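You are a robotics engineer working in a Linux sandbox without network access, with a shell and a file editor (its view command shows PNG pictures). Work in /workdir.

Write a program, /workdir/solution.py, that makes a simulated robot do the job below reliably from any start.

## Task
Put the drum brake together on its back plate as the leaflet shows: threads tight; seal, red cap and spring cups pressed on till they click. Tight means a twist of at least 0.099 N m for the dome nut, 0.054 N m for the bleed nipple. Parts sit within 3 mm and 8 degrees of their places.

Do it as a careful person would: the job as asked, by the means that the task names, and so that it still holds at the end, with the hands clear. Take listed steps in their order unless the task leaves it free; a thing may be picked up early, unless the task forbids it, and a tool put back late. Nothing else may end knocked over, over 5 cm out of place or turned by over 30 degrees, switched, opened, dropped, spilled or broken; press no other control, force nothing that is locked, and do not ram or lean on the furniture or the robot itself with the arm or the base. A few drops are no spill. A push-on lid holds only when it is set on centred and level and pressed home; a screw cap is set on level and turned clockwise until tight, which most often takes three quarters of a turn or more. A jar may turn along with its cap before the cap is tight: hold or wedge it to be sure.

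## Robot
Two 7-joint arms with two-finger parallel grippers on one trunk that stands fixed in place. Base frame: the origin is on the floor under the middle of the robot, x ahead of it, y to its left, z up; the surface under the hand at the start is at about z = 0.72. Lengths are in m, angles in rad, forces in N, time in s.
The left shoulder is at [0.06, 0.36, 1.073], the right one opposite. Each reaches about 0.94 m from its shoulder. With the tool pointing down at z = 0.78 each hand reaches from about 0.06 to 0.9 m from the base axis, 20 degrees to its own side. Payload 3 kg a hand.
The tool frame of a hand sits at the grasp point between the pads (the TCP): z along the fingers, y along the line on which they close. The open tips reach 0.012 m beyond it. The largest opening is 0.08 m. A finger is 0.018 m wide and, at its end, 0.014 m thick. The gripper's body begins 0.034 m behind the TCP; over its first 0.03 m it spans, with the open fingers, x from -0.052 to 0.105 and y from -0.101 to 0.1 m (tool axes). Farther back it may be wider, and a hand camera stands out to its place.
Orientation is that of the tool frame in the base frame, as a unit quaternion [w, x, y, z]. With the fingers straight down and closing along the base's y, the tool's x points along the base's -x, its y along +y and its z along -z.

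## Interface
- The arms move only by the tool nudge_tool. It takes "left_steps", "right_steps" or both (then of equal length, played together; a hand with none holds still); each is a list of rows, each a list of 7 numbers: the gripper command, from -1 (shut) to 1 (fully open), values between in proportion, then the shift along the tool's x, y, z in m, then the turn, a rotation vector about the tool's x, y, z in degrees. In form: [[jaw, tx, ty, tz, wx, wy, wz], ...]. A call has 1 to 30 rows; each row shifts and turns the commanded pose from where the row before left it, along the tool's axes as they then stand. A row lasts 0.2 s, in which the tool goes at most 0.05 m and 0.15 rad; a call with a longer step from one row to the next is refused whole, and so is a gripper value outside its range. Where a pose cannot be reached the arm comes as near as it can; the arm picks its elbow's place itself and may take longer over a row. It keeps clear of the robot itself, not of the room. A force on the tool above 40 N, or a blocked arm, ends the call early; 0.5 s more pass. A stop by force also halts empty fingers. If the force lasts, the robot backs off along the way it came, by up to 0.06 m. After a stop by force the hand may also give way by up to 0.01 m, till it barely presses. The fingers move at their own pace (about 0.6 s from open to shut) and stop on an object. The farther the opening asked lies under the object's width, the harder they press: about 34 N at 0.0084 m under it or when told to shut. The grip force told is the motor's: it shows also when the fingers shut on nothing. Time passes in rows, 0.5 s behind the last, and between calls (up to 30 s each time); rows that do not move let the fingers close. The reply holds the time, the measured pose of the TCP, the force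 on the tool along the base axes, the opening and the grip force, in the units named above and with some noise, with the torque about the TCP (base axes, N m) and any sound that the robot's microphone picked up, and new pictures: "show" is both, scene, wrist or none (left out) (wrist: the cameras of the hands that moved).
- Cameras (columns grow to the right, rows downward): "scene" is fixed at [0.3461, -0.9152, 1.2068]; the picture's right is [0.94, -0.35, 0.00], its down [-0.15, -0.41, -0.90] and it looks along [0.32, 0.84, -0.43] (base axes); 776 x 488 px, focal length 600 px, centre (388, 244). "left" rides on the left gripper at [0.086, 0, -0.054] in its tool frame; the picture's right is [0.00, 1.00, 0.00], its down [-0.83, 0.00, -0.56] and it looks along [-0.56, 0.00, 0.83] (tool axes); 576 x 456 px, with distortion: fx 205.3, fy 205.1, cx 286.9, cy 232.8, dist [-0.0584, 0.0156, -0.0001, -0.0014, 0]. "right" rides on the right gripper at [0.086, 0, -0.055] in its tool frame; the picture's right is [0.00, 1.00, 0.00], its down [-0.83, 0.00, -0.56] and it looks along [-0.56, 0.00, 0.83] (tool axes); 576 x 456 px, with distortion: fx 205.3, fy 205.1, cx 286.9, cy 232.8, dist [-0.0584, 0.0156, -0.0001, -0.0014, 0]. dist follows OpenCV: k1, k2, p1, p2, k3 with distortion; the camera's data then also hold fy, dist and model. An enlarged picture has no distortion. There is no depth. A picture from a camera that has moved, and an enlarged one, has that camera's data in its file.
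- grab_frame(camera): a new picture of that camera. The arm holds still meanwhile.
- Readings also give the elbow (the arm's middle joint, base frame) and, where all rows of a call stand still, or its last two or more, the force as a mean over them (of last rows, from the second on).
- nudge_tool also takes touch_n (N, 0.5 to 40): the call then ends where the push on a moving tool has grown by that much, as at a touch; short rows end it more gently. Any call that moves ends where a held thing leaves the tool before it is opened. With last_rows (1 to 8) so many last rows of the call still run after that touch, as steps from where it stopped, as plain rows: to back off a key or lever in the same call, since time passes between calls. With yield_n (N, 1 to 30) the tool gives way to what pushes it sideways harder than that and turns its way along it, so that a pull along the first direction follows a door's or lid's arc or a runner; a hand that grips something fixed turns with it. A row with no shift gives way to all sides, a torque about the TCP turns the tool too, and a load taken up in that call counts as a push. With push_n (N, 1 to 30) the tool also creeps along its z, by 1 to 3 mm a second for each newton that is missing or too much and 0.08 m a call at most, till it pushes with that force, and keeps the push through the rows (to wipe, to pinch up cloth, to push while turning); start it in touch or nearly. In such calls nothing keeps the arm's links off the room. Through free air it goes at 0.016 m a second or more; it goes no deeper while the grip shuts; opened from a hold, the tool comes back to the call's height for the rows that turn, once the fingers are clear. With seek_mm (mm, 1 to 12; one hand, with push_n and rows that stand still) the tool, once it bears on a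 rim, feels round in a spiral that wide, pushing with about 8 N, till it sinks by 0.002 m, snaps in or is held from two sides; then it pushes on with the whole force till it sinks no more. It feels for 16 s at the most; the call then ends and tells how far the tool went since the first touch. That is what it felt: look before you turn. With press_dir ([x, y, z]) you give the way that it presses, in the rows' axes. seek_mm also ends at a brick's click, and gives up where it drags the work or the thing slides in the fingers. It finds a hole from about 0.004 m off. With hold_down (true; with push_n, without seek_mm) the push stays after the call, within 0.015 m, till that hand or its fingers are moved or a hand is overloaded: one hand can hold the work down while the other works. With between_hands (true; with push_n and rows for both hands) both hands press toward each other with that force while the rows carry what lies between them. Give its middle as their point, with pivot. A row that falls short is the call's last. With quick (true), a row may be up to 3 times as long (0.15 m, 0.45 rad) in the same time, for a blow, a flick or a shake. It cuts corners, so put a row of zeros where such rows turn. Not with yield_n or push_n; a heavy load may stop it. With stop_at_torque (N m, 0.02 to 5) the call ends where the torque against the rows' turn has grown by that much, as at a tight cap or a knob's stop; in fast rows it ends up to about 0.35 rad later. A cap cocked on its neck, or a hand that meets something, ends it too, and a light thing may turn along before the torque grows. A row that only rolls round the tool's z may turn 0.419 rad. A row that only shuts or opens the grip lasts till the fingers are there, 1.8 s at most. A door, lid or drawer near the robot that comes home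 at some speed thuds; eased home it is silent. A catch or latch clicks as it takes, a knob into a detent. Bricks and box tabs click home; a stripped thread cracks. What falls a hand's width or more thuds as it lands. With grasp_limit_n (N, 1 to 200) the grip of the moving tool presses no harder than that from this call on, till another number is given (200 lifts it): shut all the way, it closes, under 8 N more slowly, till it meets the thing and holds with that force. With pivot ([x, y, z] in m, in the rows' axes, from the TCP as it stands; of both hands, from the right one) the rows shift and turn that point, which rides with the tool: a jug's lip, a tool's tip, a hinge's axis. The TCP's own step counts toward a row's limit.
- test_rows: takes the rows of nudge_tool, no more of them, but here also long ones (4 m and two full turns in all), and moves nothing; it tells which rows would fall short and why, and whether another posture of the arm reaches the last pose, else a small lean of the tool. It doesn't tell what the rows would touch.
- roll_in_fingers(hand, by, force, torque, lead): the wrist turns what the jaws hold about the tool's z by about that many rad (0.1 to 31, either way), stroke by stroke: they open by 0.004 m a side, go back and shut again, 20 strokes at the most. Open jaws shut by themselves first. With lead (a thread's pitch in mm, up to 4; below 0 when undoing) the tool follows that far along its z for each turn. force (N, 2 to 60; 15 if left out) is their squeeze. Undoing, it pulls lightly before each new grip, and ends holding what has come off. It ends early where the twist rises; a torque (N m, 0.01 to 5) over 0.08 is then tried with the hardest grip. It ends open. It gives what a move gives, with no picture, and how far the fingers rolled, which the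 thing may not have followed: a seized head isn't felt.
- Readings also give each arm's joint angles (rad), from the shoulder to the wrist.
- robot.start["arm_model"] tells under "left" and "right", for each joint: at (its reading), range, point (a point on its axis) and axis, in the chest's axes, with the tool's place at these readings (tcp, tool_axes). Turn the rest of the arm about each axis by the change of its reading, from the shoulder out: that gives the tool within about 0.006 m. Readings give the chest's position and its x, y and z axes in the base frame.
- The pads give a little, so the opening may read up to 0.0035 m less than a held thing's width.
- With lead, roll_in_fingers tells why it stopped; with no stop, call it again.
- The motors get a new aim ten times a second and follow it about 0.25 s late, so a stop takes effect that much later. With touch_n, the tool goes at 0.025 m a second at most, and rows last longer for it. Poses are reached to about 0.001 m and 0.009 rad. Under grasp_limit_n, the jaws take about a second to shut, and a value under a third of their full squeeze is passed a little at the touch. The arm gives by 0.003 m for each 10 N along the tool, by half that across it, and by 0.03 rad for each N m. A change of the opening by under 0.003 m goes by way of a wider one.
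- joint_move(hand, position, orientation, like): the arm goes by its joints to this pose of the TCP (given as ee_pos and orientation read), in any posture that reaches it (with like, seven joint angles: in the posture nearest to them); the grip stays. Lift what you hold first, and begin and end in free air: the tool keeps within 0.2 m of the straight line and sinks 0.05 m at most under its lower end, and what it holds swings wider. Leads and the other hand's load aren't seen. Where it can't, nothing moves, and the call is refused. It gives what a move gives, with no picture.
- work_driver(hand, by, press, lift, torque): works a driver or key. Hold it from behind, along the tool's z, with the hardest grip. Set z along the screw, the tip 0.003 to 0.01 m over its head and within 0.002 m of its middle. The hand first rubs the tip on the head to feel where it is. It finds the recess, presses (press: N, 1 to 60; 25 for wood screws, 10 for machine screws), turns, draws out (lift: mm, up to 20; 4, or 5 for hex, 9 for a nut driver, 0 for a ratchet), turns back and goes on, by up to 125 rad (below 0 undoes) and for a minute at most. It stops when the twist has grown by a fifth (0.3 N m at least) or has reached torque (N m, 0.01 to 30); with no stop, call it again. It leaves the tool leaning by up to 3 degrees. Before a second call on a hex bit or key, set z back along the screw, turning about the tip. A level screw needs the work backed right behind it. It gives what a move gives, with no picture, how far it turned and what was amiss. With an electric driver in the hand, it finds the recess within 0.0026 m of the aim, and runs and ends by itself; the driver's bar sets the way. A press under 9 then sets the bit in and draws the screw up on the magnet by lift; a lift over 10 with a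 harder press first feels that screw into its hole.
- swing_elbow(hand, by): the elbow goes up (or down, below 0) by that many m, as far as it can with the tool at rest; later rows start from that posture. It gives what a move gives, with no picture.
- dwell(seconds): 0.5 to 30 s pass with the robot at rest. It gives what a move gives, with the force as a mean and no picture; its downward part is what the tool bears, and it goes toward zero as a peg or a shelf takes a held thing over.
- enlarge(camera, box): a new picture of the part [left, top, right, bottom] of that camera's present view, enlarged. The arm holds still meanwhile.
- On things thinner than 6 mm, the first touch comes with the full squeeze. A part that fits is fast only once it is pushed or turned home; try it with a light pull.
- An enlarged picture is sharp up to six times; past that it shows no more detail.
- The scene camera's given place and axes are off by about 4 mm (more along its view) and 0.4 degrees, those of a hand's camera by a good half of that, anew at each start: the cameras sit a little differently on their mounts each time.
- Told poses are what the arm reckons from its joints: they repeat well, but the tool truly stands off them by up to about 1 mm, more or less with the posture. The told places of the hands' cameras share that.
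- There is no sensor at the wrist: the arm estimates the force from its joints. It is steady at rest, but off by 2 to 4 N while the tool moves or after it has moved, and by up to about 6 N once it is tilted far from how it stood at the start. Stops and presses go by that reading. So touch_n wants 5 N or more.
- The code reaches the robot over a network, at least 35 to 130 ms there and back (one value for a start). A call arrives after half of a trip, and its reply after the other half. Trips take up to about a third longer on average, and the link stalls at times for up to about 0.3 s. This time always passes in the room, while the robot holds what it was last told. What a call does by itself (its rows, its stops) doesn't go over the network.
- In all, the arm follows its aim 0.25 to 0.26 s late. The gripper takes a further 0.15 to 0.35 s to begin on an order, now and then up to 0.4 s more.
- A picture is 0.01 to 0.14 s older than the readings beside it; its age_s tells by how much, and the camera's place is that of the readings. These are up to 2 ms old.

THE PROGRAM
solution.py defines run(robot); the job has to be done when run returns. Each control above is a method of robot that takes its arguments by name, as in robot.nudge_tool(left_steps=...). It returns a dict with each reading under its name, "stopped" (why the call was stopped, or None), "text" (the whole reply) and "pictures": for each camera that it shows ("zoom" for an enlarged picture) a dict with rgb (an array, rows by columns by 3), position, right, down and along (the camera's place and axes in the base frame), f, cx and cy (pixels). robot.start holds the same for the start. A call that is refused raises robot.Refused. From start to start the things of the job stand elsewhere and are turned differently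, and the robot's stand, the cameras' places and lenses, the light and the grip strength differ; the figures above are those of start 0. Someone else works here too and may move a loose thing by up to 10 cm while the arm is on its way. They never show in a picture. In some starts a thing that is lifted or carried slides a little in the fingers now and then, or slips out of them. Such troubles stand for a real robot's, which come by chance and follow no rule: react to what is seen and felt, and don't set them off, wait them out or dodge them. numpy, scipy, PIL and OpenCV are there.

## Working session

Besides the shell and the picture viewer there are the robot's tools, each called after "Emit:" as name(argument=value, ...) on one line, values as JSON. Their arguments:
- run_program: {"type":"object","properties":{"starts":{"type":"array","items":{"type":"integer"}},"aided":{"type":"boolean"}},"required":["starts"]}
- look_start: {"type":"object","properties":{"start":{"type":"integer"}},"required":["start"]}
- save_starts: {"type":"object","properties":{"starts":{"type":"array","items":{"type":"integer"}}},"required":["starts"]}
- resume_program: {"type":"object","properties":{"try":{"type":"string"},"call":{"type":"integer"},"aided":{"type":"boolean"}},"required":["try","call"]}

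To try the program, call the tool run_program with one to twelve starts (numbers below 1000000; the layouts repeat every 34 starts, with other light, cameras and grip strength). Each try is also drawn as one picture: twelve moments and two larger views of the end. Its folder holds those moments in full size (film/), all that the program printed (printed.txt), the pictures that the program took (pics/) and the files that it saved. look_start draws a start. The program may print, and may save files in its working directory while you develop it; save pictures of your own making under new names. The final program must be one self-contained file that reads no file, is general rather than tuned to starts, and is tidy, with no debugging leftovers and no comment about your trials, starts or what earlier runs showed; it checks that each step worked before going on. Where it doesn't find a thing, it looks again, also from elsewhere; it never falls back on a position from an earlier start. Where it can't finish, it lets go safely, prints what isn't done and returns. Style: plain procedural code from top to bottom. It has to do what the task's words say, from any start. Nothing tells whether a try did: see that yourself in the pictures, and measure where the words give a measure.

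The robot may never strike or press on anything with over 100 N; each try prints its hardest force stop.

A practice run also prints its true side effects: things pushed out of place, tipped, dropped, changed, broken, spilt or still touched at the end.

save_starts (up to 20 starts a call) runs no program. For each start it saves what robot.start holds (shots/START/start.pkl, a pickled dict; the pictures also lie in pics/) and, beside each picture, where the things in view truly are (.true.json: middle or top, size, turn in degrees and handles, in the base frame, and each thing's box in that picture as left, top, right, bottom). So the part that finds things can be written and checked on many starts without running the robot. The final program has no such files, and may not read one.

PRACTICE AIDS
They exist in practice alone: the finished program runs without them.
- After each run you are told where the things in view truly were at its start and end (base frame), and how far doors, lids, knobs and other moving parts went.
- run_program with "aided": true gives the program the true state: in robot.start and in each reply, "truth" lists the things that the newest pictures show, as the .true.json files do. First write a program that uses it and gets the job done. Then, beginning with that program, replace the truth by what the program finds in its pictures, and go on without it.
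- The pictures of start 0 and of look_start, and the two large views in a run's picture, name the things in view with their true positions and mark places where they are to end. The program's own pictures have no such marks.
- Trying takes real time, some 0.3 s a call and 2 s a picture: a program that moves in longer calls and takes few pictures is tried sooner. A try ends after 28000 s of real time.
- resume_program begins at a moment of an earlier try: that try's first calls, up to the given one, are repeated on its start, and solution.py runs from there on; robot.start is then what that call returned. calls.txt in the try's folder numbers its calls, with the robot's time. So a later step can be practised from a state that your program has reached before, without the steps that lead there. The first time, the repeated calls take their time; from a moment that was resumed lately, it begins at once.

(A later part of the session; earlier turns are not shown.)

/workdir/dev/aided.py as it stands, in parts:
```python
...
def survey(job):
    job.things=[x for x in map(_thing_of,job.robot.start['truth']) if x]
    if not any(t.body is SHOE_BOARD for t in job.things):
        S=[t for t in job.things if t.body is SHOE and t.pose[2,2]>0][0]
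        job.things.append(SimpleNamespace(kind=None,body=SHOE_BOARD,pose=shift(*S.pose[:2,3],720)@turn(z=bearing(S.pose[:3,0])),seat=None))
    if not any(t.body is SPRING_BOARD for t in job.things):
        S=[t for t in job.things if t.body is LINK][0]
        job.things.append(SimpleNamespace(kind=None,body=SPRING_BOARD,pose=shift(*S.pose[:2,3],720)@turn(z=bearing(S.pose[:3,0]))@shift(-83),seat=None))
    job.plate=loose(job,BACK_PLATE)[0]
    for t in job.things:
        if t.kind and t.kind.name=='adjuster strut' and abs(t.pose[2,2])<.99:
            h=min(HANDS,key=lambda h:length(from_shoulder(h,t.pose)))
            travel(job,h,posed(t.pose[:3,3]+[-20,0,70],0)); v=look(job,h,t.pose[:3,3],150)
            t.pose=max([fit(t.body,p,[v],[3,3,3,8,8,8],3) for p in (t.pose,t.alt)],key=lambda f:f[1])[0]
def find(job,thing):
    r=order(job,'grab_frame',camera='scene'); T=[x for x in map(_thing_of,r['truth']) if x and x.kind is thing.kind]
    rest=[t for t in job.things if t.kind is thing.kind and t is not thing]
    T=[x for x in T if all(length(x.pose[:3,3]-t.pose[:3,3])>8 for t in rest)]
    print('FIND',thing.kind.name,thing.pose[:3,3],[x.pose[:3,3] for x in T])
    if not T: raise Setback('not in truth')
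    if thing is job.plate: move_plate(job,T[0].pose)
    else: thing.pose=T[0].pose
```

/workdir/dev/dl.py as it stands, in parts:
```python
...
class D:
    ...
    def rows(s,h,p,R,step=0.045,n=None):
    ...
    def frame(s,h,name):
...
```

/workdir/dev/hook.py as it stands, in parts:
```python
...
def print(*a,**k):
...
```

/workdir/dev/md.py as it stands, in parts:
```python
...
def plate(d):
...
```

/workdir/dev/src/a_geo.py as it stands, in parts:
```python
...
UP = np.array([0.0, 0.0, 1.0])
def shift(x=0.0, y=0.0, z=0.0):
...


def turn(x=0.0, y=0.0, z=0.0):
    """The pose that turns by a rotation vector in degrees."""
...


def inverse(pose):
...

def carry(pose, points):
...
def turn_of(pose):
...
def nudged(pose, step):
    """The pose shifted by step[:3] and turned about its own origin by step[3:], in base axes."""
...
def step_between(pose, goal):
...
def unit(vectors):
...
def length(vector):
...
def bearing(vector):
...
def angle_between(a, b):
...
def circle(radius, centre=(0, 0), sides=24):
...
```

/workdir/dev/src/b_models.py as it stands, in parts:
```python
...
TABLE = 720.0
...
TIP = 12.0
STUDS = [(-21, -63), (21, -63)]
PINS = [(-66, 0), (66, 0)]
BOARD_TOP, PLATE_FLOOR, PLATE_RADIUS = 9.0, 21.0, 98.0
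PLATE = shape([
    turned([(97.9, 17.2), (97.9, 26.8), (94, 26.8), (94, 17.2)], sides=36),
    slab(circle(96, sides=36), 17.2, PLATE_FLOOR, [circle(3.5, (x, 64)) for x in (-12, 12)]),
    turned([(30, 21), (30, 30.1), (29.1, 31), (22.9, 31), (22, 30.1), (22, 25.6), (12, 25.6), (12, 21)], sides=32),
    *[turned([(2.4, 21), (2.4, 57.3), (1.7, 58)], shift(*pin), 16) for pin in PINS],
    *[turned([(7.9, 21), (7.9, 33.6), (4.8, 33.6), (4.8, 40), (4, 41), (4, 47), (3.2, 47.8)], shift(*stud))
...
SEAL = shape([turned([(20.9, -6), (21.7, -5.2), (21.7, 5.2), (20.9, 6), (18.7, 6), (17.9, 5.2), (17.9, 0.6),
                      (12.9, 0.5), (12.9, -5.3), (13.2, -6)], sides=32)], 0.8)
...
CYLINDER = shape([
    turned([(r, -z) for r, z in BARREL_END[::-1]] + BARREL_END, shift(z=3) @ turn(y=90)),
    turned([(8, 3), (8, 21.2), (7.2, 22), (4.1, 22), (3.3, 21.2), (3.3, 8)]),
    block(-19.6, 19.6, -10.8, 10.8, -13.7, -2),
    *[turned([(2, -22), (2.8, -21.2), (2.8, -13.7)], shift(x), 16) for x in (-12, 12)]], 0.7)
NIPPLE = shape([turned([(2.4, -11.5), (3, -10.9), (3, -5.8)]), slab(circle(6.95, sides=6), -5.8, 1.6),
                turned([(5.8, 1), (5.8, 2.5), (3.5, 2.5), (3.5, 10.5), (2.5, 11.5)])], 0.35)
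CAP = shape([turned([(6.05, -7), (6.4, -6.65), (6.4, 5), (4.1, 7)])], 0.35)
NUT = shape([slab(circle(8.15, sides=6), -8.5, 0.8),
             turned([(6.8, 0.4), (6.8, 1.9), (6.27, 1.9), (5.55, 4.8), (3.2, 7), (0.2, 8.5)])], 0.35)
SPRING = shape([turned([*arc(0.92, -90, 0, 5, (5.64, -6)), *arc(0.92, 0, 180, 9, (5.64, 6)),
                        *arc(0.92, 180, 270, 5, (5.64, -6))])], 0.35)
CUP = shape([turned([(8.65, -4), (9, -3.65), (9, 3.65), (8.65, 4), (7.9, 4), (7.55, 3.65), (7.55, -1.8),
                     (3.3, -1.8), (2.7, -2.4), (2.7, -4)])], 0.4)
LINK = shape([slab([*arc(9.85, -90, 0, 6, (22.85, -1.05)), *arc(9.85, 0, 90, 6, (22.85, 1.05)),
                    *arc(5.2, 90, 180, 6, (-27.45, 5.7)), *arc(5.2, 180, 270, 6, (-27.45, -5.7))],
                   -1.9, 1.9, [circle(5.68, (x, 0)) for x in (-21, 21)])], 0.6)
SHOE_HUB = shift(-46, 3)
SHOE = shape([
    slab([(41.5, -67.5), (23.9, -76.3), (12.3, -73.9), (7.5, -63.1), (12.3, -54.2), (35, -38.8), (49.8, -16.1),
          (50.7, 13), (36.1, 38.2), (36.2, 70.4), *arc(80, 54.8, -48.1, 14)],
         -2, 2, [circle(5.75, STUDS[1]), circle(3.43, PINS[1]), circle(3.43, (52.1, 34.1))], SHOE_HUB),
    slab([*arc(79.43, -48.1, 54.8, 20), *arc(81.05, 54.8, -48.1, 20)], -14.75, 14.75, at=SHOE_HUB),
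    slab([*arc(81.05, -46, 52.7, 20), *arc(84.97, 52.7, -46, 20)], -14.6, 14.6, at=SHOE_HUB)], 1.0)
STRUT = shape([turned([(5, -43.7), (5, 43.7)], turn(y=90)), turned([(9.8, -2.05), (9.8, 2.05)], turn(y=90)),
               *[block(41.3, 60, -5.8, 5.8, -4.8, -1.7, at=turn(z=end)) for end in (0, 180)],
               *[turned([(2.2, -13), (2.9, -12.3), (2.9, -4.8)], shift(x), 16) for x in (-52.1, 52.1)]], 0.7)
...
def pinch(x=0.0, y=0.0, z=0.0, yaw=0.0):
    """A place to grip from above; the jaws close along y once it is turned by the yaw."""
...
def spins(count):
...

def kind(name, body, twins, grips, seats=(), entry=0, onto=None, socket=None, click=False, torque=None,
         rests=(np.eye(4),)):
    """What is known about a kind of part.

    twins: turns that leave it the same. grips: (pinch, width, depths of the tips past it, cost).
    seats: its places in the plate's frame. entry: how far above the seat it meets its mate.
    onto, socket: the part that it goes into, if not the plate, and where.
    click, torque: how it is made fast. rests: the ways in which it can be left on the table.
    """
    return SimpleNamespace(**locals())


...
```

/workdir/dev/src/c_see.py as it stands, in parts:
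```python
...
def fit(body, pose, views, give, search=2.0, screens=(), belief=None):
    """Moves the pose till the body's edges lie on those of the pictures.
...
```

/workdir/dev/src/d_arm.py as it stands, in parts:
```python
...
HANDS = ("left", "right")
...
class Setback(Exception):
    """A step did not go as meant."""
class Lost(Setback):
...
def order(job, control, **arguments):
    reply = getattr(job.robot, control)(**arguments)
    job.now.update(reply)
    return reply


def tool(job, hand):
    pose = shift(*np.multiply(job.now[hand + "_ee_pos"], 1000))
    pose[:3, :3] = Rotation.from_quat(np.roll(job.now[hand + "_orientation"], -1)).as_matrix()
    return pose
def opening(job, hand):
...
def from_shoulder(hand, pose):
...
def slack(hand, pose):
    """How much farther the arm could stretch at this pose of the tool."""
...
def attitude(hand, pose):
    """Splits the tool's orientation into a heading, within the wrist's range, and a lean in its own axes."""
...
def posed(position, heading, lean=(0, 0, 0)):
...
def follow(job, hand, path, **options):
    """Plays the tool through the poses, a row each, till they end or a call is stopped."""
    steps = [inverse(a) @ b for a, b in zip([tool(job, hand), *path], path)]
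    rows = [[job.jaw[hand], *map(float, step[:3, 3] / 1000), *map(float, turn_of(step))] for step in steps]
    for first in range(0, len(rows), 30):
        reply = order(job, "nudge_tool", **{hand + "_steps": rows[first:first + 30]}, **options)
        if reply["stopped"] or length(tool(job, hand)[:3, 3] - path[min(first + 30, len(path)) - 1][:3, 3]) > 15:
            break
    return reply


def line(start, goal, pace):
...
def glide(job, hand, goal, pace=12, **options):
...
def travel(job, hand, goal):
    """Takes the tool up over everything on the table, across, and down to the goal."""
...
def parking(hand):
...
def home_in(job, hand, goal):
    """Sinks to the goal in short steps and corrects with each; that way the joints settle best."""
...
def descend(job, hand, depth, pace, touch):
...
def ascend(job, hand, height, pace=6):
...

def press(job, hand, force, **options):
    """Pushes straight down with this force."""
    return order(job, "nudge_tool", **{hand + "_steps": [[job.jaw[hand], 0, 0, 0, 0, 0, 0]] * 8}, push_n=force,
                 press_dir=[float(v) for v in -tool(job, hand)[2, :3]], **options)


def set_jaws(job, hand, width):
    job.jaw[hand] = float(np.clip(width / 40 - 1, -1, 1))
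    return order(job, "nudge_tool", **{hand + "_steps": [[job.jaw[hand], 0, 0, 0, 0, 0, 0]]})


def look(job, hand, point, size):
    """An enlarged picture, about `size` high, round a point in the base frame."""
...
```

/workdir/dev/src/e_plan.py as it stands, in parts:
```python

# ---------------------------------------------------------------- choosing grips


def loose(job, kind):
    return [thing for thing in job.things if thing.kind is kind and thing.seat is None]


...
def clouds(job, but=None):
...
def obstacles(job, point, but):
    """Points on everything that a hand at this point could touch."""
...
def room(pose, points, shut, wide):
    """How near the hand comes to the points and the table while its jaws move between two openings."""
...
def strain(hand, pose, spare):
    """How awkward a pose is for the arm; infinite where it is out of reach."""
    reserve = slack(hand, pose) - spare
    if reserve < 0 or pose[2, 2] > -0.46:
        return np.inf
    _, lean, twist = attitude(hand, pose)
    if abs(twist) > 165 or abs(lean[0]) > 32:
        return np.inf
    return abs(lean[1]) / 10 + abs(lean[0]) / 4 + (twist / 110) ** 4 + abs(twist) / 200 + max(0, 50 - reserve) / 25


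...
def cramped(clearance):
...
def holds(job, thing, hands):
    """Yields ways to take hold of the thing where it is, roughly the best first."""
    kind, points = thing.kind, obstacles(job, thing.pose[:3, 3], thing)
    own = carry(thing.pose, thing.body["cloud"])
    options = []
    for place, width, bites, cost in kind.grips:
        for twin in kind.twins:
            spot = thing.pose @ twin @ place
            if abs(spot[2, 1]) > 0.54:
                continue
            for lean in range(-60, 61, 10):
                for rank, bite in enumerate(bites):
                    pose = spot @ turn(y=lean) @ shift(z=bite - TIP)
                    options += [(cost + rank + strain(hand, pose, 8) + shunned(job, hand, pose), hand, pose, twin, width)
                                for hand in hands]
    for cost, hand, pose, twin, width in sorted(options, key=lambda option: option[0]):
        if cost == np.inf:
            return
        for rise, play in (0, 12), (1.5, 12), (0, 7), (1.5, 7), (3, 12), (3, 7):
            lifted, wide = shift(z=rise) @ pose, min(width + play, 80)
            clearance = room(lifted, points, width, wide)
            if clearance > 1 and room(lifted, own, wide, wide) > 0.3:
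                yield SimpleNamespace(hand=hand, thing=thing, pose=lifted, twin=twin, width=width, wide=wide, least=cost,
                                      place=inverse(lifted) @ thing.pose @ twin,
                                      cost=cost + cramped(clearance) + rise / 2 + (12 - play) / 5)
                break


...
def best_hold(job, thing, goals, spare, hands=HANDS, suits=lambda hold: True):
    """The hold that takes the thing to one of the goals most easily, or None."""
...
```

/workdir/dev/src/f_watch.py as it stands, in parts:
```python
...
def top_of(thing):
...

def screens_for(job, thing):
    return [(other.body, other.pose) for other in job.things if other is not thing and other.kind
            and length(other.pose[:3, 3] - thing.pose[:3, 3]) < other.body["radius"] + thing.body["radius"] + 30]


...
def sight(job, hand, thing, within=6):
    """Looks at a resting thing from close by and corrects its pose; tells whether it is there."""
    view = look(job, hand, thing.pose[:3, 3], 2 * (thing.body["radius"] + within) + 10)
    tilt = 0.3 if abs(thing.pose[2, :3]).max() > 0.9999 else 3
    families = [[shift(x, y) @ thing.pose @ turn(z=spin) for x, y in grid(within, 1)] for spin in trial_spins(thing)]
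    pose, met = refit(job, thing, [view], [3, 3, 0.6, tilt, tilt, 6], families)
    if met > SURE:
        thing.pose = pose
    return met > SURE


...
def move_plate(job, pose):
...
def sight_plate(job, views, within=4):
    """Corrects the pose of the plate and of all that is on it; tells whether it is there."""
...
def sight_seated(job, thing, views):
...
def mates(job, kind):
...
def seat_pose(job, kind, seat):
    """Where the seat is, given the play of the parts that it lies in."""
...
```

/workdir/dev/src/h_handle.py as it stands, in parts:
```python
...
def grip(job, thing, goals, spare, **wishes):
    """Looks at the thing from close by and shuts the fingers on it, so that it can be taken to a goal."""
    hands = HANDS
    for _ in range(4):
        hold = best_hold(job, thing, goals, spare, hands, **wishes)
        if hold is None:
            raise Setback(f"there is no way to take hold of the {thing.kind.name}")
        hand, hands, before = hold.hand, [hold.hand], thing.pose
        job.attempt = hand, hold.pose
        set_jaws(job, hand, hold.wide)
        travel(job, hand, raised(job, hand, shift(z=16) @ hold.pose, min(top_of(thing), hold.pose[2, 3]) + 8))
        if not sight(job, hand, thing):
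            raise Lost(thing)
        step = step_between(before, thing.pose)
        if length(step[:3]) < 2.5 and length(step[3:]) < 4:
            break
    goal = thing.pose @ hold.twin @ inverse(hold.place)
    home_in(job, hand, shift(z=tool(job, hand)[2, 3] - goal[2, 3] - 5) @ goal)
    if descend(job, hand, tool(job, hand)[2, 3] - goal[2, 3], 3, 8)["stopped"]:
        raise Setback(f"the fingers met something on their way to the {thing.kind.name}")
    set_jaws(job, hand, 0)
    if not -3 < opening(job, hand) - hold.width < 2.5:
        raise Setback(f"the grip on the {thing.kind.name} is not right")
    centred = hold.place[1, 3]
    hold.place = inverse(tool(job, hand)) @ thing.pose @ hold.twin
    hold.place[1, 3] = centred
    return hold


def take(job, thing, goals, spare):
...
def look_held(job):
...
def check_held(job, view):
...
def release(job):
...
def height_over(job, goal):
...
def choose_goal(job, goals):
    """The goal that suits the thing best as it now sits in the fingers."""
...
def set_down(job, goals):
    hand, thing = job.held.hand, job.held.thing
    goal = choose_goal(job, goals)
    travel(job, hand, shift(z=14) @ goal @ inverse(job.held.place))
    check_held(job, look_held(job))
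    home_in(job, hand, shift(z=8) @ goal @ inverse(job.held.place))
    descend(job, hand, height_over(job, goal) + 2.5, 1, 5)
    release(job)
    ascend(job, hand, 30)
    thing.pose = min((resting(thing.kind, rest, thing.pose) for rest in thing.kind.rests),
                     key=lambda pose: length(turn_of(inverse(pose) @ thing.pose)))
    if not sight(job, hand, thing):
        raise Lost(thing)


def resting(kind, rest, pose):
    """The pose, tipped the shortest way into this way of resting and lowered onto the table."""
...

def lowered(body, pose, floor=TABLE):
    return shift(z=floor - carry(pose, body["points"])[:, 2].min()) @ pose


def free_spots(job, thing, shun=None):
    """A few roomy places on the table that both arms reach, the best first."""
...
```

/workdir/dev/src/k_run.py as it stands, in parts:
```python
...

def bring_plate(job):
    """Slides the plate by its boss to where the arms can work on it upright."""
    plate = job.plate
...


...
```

```bash
cd /workdir/dev; python3 - <<'E'
p='src/b_models.py'; s=open(p).read()
i=s.index('def kind('); 
s=s[:i]+'''def kind(name, body, tint, twins, grips, seats=(), entry=0, onto=None, socket=None, click=False, torque=None,
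         rests=(np.eye(4),)):
    """What is known about a kind of part.

    tint: its colour. twins: turns that leave it the same. grips: (pinch, width, depths of the tips past it, cost).
    seats: its places in the plate's frame. entry: how far above the seat it meets its mate.
    onto, socket: the part that it goes into, if not the plate, and where.
    click, torque: how it is made fast. rests: the ways in which it lies on a flat, the handiest first.
    """
    return SimpleNamespace(**locals())


GREY, BRASS, WOOD = (0.02, 0.01), (0.11, 0.28), (0.11, 0.15)
ROUND = spins(24)
ENDS_AND_SIDE = [turn(x=roll) for roll in (0, 90, 180)]
RIM_GRIPS = [(SHOE_HUB @ turn(z=angle) @ turn(x=side) @ pinch(82.2, 0, 9, yaw), 5.6, [5.5], abs(angle + 10) / 25)
             for angle in (-14, -24, 14) for side in (0, 180) for yaw in (90, 270)]

BACK_PLATE = kind("back plate", PLATE, GREY, spins(1), [(pinch(z=26, yaw=yaw), 60, [3], 0) for yaw in range(0, 360, 15)])

STEPS = [
    kind("hub seal", SEAL, (0.4, 0.1), ROUND, [(pinch(0, 19.2, 4.6), 4.8, [3], 0)], [shift(z=32.3)], 4.8, click=True,
         rests=ENDS_AND_SIDE),
    kind("wheel cylinder", CYLINDER, GREY, spins(2), [(pinch(z=3), 26, [7], 0), (pinch(z=3, yaw=90), 68, [6], 3)],
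         [shift(0, 64, 35.5)], 8.3, rests=[turn(x=roll) for roll in (0, 83, -83)]),
    kind("bleed nipple", NIPPLE, GREY, spins(6), [(pinch(z=-1.5), 12, [2.8], 0), (pinch(z=-1.5, yaw=30), 14, [2.8], 2)],
         [shift(0, 64, 64.8)], 4.2, CYLINDER, (0, 0, 22), torque=0.054, rests=ENDS_AND_SIDE[:2]),
    kind("dust cap", CAP, (0.6, 0), ROUND, [(pinch(), 12.8, [5, 3.5], 0)], [shift(0, 64, 73.5)], 9, CYLINDER, (0, 0, 22),
         click=True, rests=ENDS_AND_SIDE),
    kind("brake shoe", SHOE, GREY, spins(1), RIM_GRIPS,
         [shift(z=36.4) @ turn(y=side) @ inverse(SHOE_HUB) for side in (0, 180)], 24.2, rests=ENDS_AND_SIDE[::2]),
    kind("anchor link", LINK, GREY, [np.eye(4), turn(x=180)], [(pinch(yaw=yaw), 22, [4, 1.2], 0) for yaw in (0, 180)],
         [shift(0, -63, 40.5)], 10),
    kind("dome nut", NUT, BRASS, spins(6), [(pinch(z=-3.5), 14, [3.5], 0), (pinch(z=-3.5, yaw=30), 16.3, [3.5], 2)],
         [shift(*stud, 51.6) for stud in STUDS], 5.3, torque=0.099, rests=ENDS_AND_SIDE[:2]),
    kind("adjuster strut", STRUT, BRASS, spins(2), [(pinch(yaw=90), 4, [-5.5], 0)], [shift(0, 34.1, 43.2)], 8.2,
         SHOE, carry(SHOE_HUB, (52.1, 34.1, 0)), rests=[turn(x=roll) for roll in (0, 50, 100, 140, 180)]),
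    kind("steady spring", SPRING, (-0.1, -0.3), [spin @ turn(y=end) for spin in ROUND for end in (0, 180)],
         [(pinch(z=1), 13, [4], 0)], [shift(*pin, 45.4) for pin in PINS], 19.6, rests=ENDS_AND_SIDE[:2]),
    kind("spring cup", CUP, GREY, ROUND, [(pinch(), 18, [3], 0)], [shift(*pin, 56) for pin in PINS], 6, click=True,
         rests=ENDS_AND_SIDE)]
'''
s=s.replace("for roll in (0, 83, -83)","for roll in (0, 83)")
open(p,'w').write(s)

p='src/e_plan.py'; s=open(p).read()
s=s.replace('''    reserve = slack(hand, pose) - spare
    if reserve < 0 or pose[2, 2] > -0.46:
        return np.inf
''','''    if pose[2, 2] > -0.46 or abs(pose[2, 1]) > 0.54 or slack(hand, pose) < spare:
        return np.inf
    reserve = slack(hand, pose) - spare
''').replace("if abs(twist) > 165 or abs(lean[0]) > 32:","if abs(twist) > 165:")
s=s.replace('''            for lean in range(-60, 61, 10):
                for rank, bite in enumerate(bites):
                    pose = spot @ turn(y=lean) @ shift(z=bite - TIP)
''','''            for lean in LEANS[(spot @ LEANS)[:, 2, 2] < -0.46]:
                for rank, bite in enumerate(bites):
                    pose = spot @ lean @ shift(z=bite - TIP)
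''').replace('''def loose(''','''LEANS = np.array([turn(y=lean) for lean in range(-180, 180, 10)])


def loose(''').replace('choosing grips\n\n\n','choosing grips\n\n')
open(p,'w').write(s)

p='src/d_arm.py'; s=open(p).read()
i=s.index('def press('); j=s.index('def set_jaws')
s=s[:i]+'''def play(job, hand, rows, **options):
    """Plays rows of shifts in m and turns in degrees, with the jaws as they are."""
    return order(job, "nudge_tool", **{hand + "_steps": [[job.jaw[hand], *map(float, row)] for row in rows]}, **options)


def press(job, hand, force, **options):
    """Pushes straight down with this force, then eases off."""
    down = -tool(job, hand)[2, :3]
    reply = play(job, hand, np.zeros((8, 6)), push_n=force, press_dir=down.tolist(), **options)
    play(job, hand, [np.r_[down * -0.0003 * force, 0, 0, 0]])
    return reply


'''+s[j:]
s=s.replace('''    rows = [[job.jaw[hand], *map(float, step[:3, 3] / 1000), *map(float, turn_of(step))] for step in steps]
    for first in range(0, len(rows), 30):
        reply = order(job, "nudge_tool", **{hand + "_steps": rows[first:first + 30]}, **options)
''','''    rows = [np.r_[step[:3, 3] / 1000, turn_of(step)] for step in steps]
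    for first in range(0, len(rows), 30):
        reply = play(job, hand, rows[first:first + 30], **options)
''')
s=s.replace('''    return order(job, "nudge_tool", **{hand + "_steps": [[job.jaw[hand], 0, 0, 0, 0, 0, 0]]})''','''    return play(job, hand, np.zeros((1, 6)))''')
s=s.replace('''    job.now.update(reply)
    return reply
''','''    job.now.update(reply)
    if job.held and "held thing left" in (reply["stopped"] or ""):
        held, job.held = job.held, None
        held.thing.pose = tool(job, held.hand) @ held.place
        raise Lost(held.thing)
    return reply
''')
open(p,'w').write(s)

p='src/f_watch.py'; s=open(p).read()
s=s.replace('''    tilt = 0.3 if abs(thing.pose[2, :3]).max() > 0.9999 else 3
''','''    flat = abs(thing.pose[2, :3]).max() > 0.999
    for floor in TABLE, TABLE + BOARD_TOP:
        if abs(lowered(thing.body, thing.pose, floor)[2, 3] - thing.pose[2, 3]) < 2:
            thing.pose = lowered(thing.body, thing.pose, floor)
    tilt = 0.3 if flat else 3
''').replace('''def screens_for''','''def lowered(body, pose, floor=TABLE):
    return shift(z=floor - carry(pose, body["points"])[:, 2].min()) @ pose


def screens_for''')
open(p,'w').write(s)

p='src/h_handle.py'; s=open(p).read()
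s=s.replace('''    if descend(job, hand, tool(job, hand)[2, 3] - goal[2, 3], 3, 8)["stopped"]:
        raise Setback(f"the fingers met something on their way to the {thing.kind.name}")
''','''    if descend(job, hand, tool(job, hand)[2, 3] - goal[2, 3], 2.5, 8)["stopped"]:
        if tool(job, hand)[2, 3] > goal[2, 3] + 2.5:
            raise Setback(f"the fingers met something on their way to the {thing.kind.name}")
        ascend(job, hand, 0.7)
''')
i=s.index('    thing.pose = min((resting(')
s=s[:i]+'''    thing.pose = lowered(thing.body, at_rest(thing.kind, thing.pose))
    if not sight(job, hand, thing):
        raise Lost(thing)


def nearest_rest(kind, pose):
    """The index of the way of resting that is nearest to the pose, and which way is then up in the part."""
    ups = [(index, rest[2, :3] @ twin[:3, :3]) for index, rest in enumerate(kind.rests) for twin in kind.twins]
    return max(ups, key=lambda up: pose[2, :3] @ up[1])


def at_rest(kind, pose):
    up = pose[:3, :3] @ nearest_rest(kind, pose)[1]
    return nudged(pose, np.r_[0, 0, 0, unit(np.cross(up, UP)) * angle_between(up, UP)])


def free_spots(job, thing, shun):
    """A few roomy places on the table that both arms reach, the best first."""
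    points = np.concatenate([shun, *(cloud[:, :2] for cloud in clouds(job, thing))])
    spots = np.array([(x, y) for x in range(390, 740, 15) for y in range(-420, 421, 15)], float)
    space = cKDTree(points).query(spots)[0] - thing.body["radius"]
    stretch = np.hypot(spots[:, 0] - 60, abs(spots[:, 1]) + 360)
    costs = np.where(space > 12, np.maximum(stretch - 680, 0) / 3 - np.minimum(space, 70), np.inf)
    costs += np.linalg.norm(spots - thing.pose[:2, 3], axis=1) / 40
    chosen = []
    while len(chosen) < 3 and costs.min() < np.inf:
        chosen.append(spots[costs.argmin()])
        costs[np.linalg.norm(spots - chosen[-1], axis=1) < 90] = np.inf
    return chosen


def standings(kind, spot, rest):
    """Poses for leaving a part at this spot in about this way of resting, without their twins."""
    tilts = (0, 14) if len(kind.twins) > 2 and kind.body is not NIPPLE else (0,)
    return [lowered(kind.body, shift(*spot) @ yaw @ turn(x=tilt) @ rest) for tilt in tilts for yaw in spins(12)]


def with_twins(kind, poses):
    return [pose @ twin for pose in poses for twin in kind.twins[::2 if len(kind.twins) > 6 else 1]]


def restand(job, thing, goals, shun=np.empty((0, 2))):
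    """Leaves the thing at a free spot, so that it gets to one of the goals or to a handier rest from there."""
    kind, was = thing.kind, thing.pose
    present = nearest_rest(kind, was)[0]
    spots = free_spots(job, thing, shun)
    for index in [present] if kind.body is SHOE else range(present + 1):
        for spot in spots:
            places = standings(kind, spot, kind.rests[index])
            if not best_hold(job, thing, with_twins(kind, places), 25):
                continue
            if goals and (index or len(kind.twins) <= 2):
                handier = with_twins(kind, standings(kind, spot, kind.rests[index - 1])) if index and kind.body is not SHOE else []
                costs = []
                for thing.pose in places[:12]:
                    onward = best_hold(job, thing, goals, 25)
                    further = None if onward or not handier else best_hold(job, thing, handier, 25)
                    costs.append(onward.total if onward else further.total + 10 if further else np.inf)
                thing.pose = was
                places = [place for k, place in enumerate(places) if costs[k % 12] < min(costs) + 4]
            if places and best_hold(job, thing, with_twins(kind, places), 25):
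                take(job, thing, with_twins(kind, places), 25)
                set_down(job, with_twins(kind, places))
                return True
    return False
'''
open(p,'w').write(s)
E
cat > src/i_fit.py <<'E'

# ---------------------------------------------------------------- fitting a part


def seat_goals(job, kind, seat):
    """The poses in which the part may be let go at its seat; a thread is let go as soon as it is set on."""
    pose = shift(z=kind.entry - 1 if kind.torque else 0) @ seat_pose(job, kind, seat)
    return [pose @ twin for twin in kind.twins]


def line_up(job, seat):
    """Brings the held part just over its seat by sight, and returns its pose at the seat."""
    held = job.held
    hand, kind = held.hand, held.thing.kind
    twin = inverse(seat_goals(job, kind, seat)[0]) @ choose_goal(job, seat_goals(job, kind, seat))
    for _ in range(4):
        hover = shift(z=kind.entry + 11) @ seat_pose(job, kind, seat) @ twin @ inverse(held.place)
        travel(job, hand, hover)
        views = [look_held(job), look(job, hand, carry(job.plate.pose, (0, 0, 30)), 210)]
        check_held(job, views[0])
        if not sight_plate(job, views):
            raise Lost(job.plate)
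        for mate in mates(job, kind):
            sight_seated(job, mate, views)
        goal = seat_pose(job, kind, seat) @ twin
        error = step_between(hover, shift(z=kind.entry + 11) @ goal @ inverse(held.place))
        if length(error[:3]) < 2.5 and length(error[3:]) < 3:
            break
    home_in(job, hand, shift(z=kind.entry + 1) @ goal @ inverse(held.place))
    return goal


def clicked(reply):
    return any(line.startswith("heard") and ("snap" in line or "click" in line) for line in reply["text"].splitlines())


def press_home(job, hand):
    return any(clicked(press(job, hand, force)) for force in (10, 15, 20))


def press_with_tips(job, thing):
    """Presses a part home from above with the fingertips."""
    hand, width = job.busy, max(0, 2 * thing.body["points"][:, 0].max() - 14)
    middle = np.r_[thing.pose[:2, 3], top_of(thing) + TIP]
    points = obstacles(job, middle, thing)
    poses = [posed(middle, heading) for heading in range(0, 360, 15)]
    pose = min(poses, key=lambda pose: strain(hand, pose, 8) + cramped(room(shift(z=-3) @ pose, points, width, width)))
    set_jaws(job, hand, width)
    travel(job, hand, shift(z=9) @ pose)
    home_in(job, hand, shift(z=2) @ pose)
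    return clicked(descend(job, hand, 14, 1, 6)) or press_home(job, hand)


def roll(job, hand, angle, pace, sink=0.0, **options):
    """Rolls the tool clockwise about its own axis; tells whether the twist stopped it."""
    count = int(np.ceil(abs(angle) / pace))
    return bool(play(job, hand, [(0, 0, sink / count / 1000, 0, 0, angle / count)] * count, **options)["stopped"])


def screw_in(job, thing, goal):
    """Turns a part that is set on its thread, stroke by stroke, till it is tight."""
    kind, hand = thing.kind, job.busy
    place, width, (bite,), _ = kind.grips[0]
    upright = shift(*thing.pose[:3, 3]) @ turn(z=bearing(thing.pose[:3, 0]))
    start = min((upright @ twin @ place @ shift(z=bite - TIP) for twin in kind.twins),
                key=lambda pose: abs(attitude(hand, pose)[2] - 90))
    set_jaws(job, hand, width + 10)
    travel(job, hand, shift(z=20) @ start)
    home_in(job, hand, shift(z=12) @ start)
    descend(job, hand, tool(job, hand)[2, 3] - start[2, 3], 2, 8)
    travel_left, tight = thing.pose[2, 3] - goal[2, 3], False
    for stroke in range(18):
        set_jaws(job, hand, 0)
        heading, sink = attitude(hand, tool(job, hand))[0], np.clip(travel_left, 0, 0.4)
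        travel_left -= sink
        torque = 1.45 * kind.torque
        if roll(job, hand, 180, 8, sink, stop_at_torque=torque):
            tight = all(roll(job, hand, 7, 1, stop_at_torque=torque) for _ in range(3))
        turned_by = heading - attitude(hand, tool(job, hand))[0]
        print('   stroke', stroke, opening(job, hand), job.now[hand + '_gripper_force'], turned_by, tool(job, hand)[:3, 3] - start[:3, 3], tight)
        set_jaws(job, hand, width + 10)
        if tight:
            break
        roll(job, hand, -60 * round(turned_by / 60) or -60, 15)
        error = np.r_[start[:2, 3] - tool(job, hand)[:2, 3], 0]
        if length(error) > 0.6:
            glide(job, hand, shift(*error * 0.7) @ tool(job, hand))
    thing.pose = shift(*start[:2, 3], goal[2, 3]) @ turn(z=bearing(tool(job, hand)[:3, 0]))
    return tight


def install(job, thing, seat):
    kind = thing.kind
    for _ in range(4):
        hold = best_hold(job, thing, seat_goals(job, kind, seat), 25)
        print('   plan', *((hold.hand, hold.cost, hold.landing) if hold else ()))
        if (hold and hold.total < 14) or not restand(job, thing, seat_goals(job, kind, seat)):
            break
    take(job, thing, seat_goals(job, kind, seat), 25)
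    hand = job.held.hand
    goal = line_up(job, seat)
    fast = clicked(descend(job, hand, height_over(job, goal) + 3, 1, 6))
    print('   over', height_over(job, goal), fast)
    if not kind.torque and not kind.click and height_over(job, goal) > 2:
        press(job, hand, 8, seek_mm=4)
        print('   seek over', height_over(job, goal))
    if kind.click and not fast:
        fast = press_home(job, hand)
        print('   pressed over', height_over(job, goal), fast)
    release(job)
    ascend(job, hand, 25)
    if not sight(job, hand, thing, 3):
        raise Lost(thing)
    if kind.torque:
        print('   seton', step_between(goal, thing.pose).round(1))
        screw_in(job, thing, goal)
    if kind.click and not fast:
        print('   tips', press_with_tips(job, thing))
        thing.pose = goal
    if kind.torque or (kind.click and not fast):
        ascend(job, hand, 25)
        print('   seen', sight(job, hand, thing, 3))
    print('   seated', step_between(goal, thing.pose).round(1))
    thing.seat = inverse(job.plate.pose) @ thing.pose
E
python3 - <<'E'
p='/workdir/dev/src/k_run.py'; s=open(p).read()
i=s.index('            swept = '); j=s.index('                return\n            continue')
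s=s[:i]+'''            lane = np.concatenate([circle(radius, plate.pose[:2, 3] + way[:2] * share)
                                   for share in np.linspace(0, 1, 12) for radius in (30, 60, 90, PLATE_RADIUS + 30)])
            if not restand(job, blockers[0], [], lane):
'''+s[j:]
i=s.index('    try:\n        bring_plate')
s=s[:i]+'''    try:
        persist(job, bring_plate)
        for kind in STEPS:
            for seat in kind.seats:
                things = [thing for thing in loose(job, kind) if len(kind.twins) > 1 or (thing.pose[2, 2] > 0) == (seat[2, 2] > 0)]
                persist(job, install, things[0], seat)
    except Setback as trouble:
        print(trouble)
    job.held = None
    ascend(job, job.busy, 40)
    travel(job, job.busy, posed(job.plate.pose[:3, 3] + (-20, 0, 170), 0))
    look(job, job.busy, job.plate.pose[:3, 3] + (0, 0, 30), 220)
    travel(job, job.busy, parking(job.busy))


def persist(job, step, *arguments):
    for attempt in range(5):
        try:
            return step(job, *arguments)
        except Setback as trouble:
            print(trouble)
            if job.held and not (isinstance(trouble, Lost) and trouble.thing is job.held.thing):
                raise
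            job.held = None
            if isinstance(trouble, Lost):
                ascend(job, job.busy, 40)
                find(job, trouble.thing)
            else:
                job.failures.append(job.attempt)
                set_jaws(job, job.busy, opening(job, job.busy) + 6)
                ascend(job, job.busy, 40)
    raise Setback('gave up')
'''
open(p,'w').write(s)
p='/workdir/dev/aided.py'; s=open(p).read()
i=s.index('def find(')
s=s[:i]+'''def _refine(job,t,alts):
    h=min(HANDS,key=lambda h:length(from_shoulder(h,t.pose))); V=[]; set_jaws(job,h,60)
    for a in (-40,40):
        d=unit(from_shoulder(h,t.pose)*[1,1,0]); P=posed(t.pose[:3,3]+[0,0,95],bearing(d)+a)
        while slack(h,P)<15: P=shift(*-10*d)@P
        travel(job,h,P); V.append(look(job,h,t.pose[:3,3],2*t.body['radius']+40))
    F=[fit(t.body,p,V,[3,3,3,12,12,12],2.5) for p in alts]
    t.pose,m=max(F,key=lambda f:f[1]); print('REFINE',t.kind.name,m,t.pose[:3,3],'tilt',angle_between(t.pose[:3,2],UP),[v['id'] for v in V])
def _alts(t):
    P=[t.pose,t.alt]
    if abs(t.pose[2,2])<.999:
        a=angle_between(t.pose[:3,2],UP); y=bearing(t.pose[:3,0]); c=shift(*t.pose[:3,3])
        if len(t.kind.twins)>2: P=[c@turn(z=d)@turn(x=a) for d in range(0,360,20)]
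        else: P+=[c@turn(z=d)@turn(x=a)@turn(z=y-d) for d in range(0,360,45)]
    return P
def find(job,thing):
    travel(job,job.busy,parking(job.busy))
    r=order(job,'grab_frame',camera='scene'); T=[x for x in map(_thing_of,r['truth']) if x and x.kind is thing.kind]
    rest=[t for t in job.things if t.kind is thing.kind and t is not thing]
    T=[x for x in T if all(length(x.pose[:3,3]-t.pose[:3,3])>8 for t in rest)]
    print('FIND',thing.kind.name,thing.pose[:3,3].round(),[(x.pose[:3,3],round(angle_between(x.pose[:3,2],UP))) for x in T])
    if not T: raise Setback('not in truth')
    if thing is job.plate: return move_plate(job,T[0].pose)
    thing.pose=T[0].pose; _refine(job,thing,_alts(T[0]))
'''
i=s.index("    for t in job.things:\n        if t.kind and t.kind.name=='adjuster"); j=s.index('def _refine')
s=s[:i]+'''    for h,ys,ov in (('left',[440,220],[330]),('right',[-420,-210,0],[0,-300])):
        for i,y in enumerate(ys):
            for x in [430,620,810][::(-1)**i]:
                travel(job,h,posed((x-74,y,965),0)); print('TILE',look(job,h,np.array([x,y,720.]),280)['id'])
        for y in ov:
            travel(job,h,posed((470,y,1150),0)); print('OVER',look(job,h,np.array([620,y,720.]),520)['id'])
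    for t in job.things:
        if t.kind and abs(t.pose[2,2])<.999: _refine(job,t,_alts(t))
'''+s[j:]
open(p,'w').write(s)
E
python3 t12.py 14 17 18 6 7 19 2>&1 | cut -c1-150; python3 build.py hook aided
```

```text
{'back plate': 17456, 'hub seal': 1173, 'wheel cylinder': 2320, 'bleed nipple': 359, 'dust cap': 298, 'brake shoe': 2492, 'anchor link': 881, 'dome nu
start 14 [776.  99.]
  drag [616.  39.] ['hub seal']
  hub seal       [570.  14. 726.] NONE tilt 0 9.3s
  bleed nipple   [593. -83. 726.] NONE tilt 90 3.0s
  adjuster strut [652. 203. 729.] left  w4/16 cost 6.0+5.4 pick tw145 lean[ -0. -10.] put tw-106 lean[ 0. 40.] 0.9s
start 17 [757. -61.]
  drag [627. -21.] []
  dome nut       [ 648. -216.  728.] right w16/28 cost 6.1+8.2 pick tw34 lean[ -0. -30.] put tw38 lean[-0. 60.] 2.8s
  dome nut       [ 716. -182.  727.] right w16/28 cost 9.3+7.3 pick tw101 lean[ -0. -30.] put tw38 lean[ 0. 60.] 3.1s
start 18 [545.  33.]
  drag [545.  33.] []
  dome nut       [ 616. -111.  727.] NONE tilt 90 2.3s
  steady spring  [ 556. -123.  726.] NONE tilt 90 15.9s
  steady spring  [834.  42. 727.] left  w13/25 cost 4.6+4.5 pick tw31 lean[ -0. -20.] put tw98 lean[  0. -20.] 1.2s
start 6 [773. -40.]
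  drag [643.  60.] []
  adjuster strut [563. 209. 740.] NONE tilt 135 0.5s
start 7 [668.   0.]
  drag [638.   0.] []
  adjuster strut [513. 134. 739.] NONE tilt 99 0.3s
start 19 [680.  81.]
  drag [630.  41.] []
  dust cap       [837. -10. 727.] right w13/25 cost 6.9+4.6 pick tw-42 lean[ -0. -30.] put tw-1 lean[  0. -30.] 4.3s
  adjuster strut [451. 406. 729.] left  w4/16 cost 3.4+3.8 pick tw20 lean[ -0. -33.] put tw68 lean[-0. 30.] 0.1s
1344 lines
```

```bash
cd /workdir; ls; ls dev dev/src runs; wc -l dev/src/*.py solution.py
```

```text
dev
pics
runs
shots
solution.py
start0
dev:
D.pkl
F.pkl
__pycache__
aided.py
build.py
dl.py
dv.py
exp.py
hook.py
kin.py
m.png
m2.png
m3.png
md.py
mont.py
mounts.pkl
res.py
scenes0.png
scenes12.png
scenes16.png
scenes4.png
scenes8.png
sh.py
src
t1.py
t10.py
t11.py
t12.py
t13.py
t2.py
t3.py
t4.py
t5.py
t6.py
t7.py
t8.py
t9.py
tr.py

dev/src:
a_geo.py
b_models.py
c_see.py
d_arm.py
e_plan.py
f_watch.py
h_handle.py
i_fit.py
k_run.py

runs:
002_start0
003_start0
004_start0
005_start0
006_start0
007_start0
008_start0
009_start0
010_start0
010_start11
010_start14
010_start17
010_start18
010_start19
010_start3
010_start6
011_start0
012_start0
013_start0
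014_start0
015_start0
016_start0
017_start0
017_start14
017_start17
017_start4
   171 dev/src/a_geo.py
   135 dev/src/b_models.py
   143 dev/src/c_see.py
   212 dev/src/d_arm.py
   122 dev/src/e_plan.py
   105 dev/src/f_watch.py
   146 dev/src/h_handle.py
   124 dev/src/i_fit.py
    88 dev/src/k_run.py
  1343 solution.py
  2589 total
```

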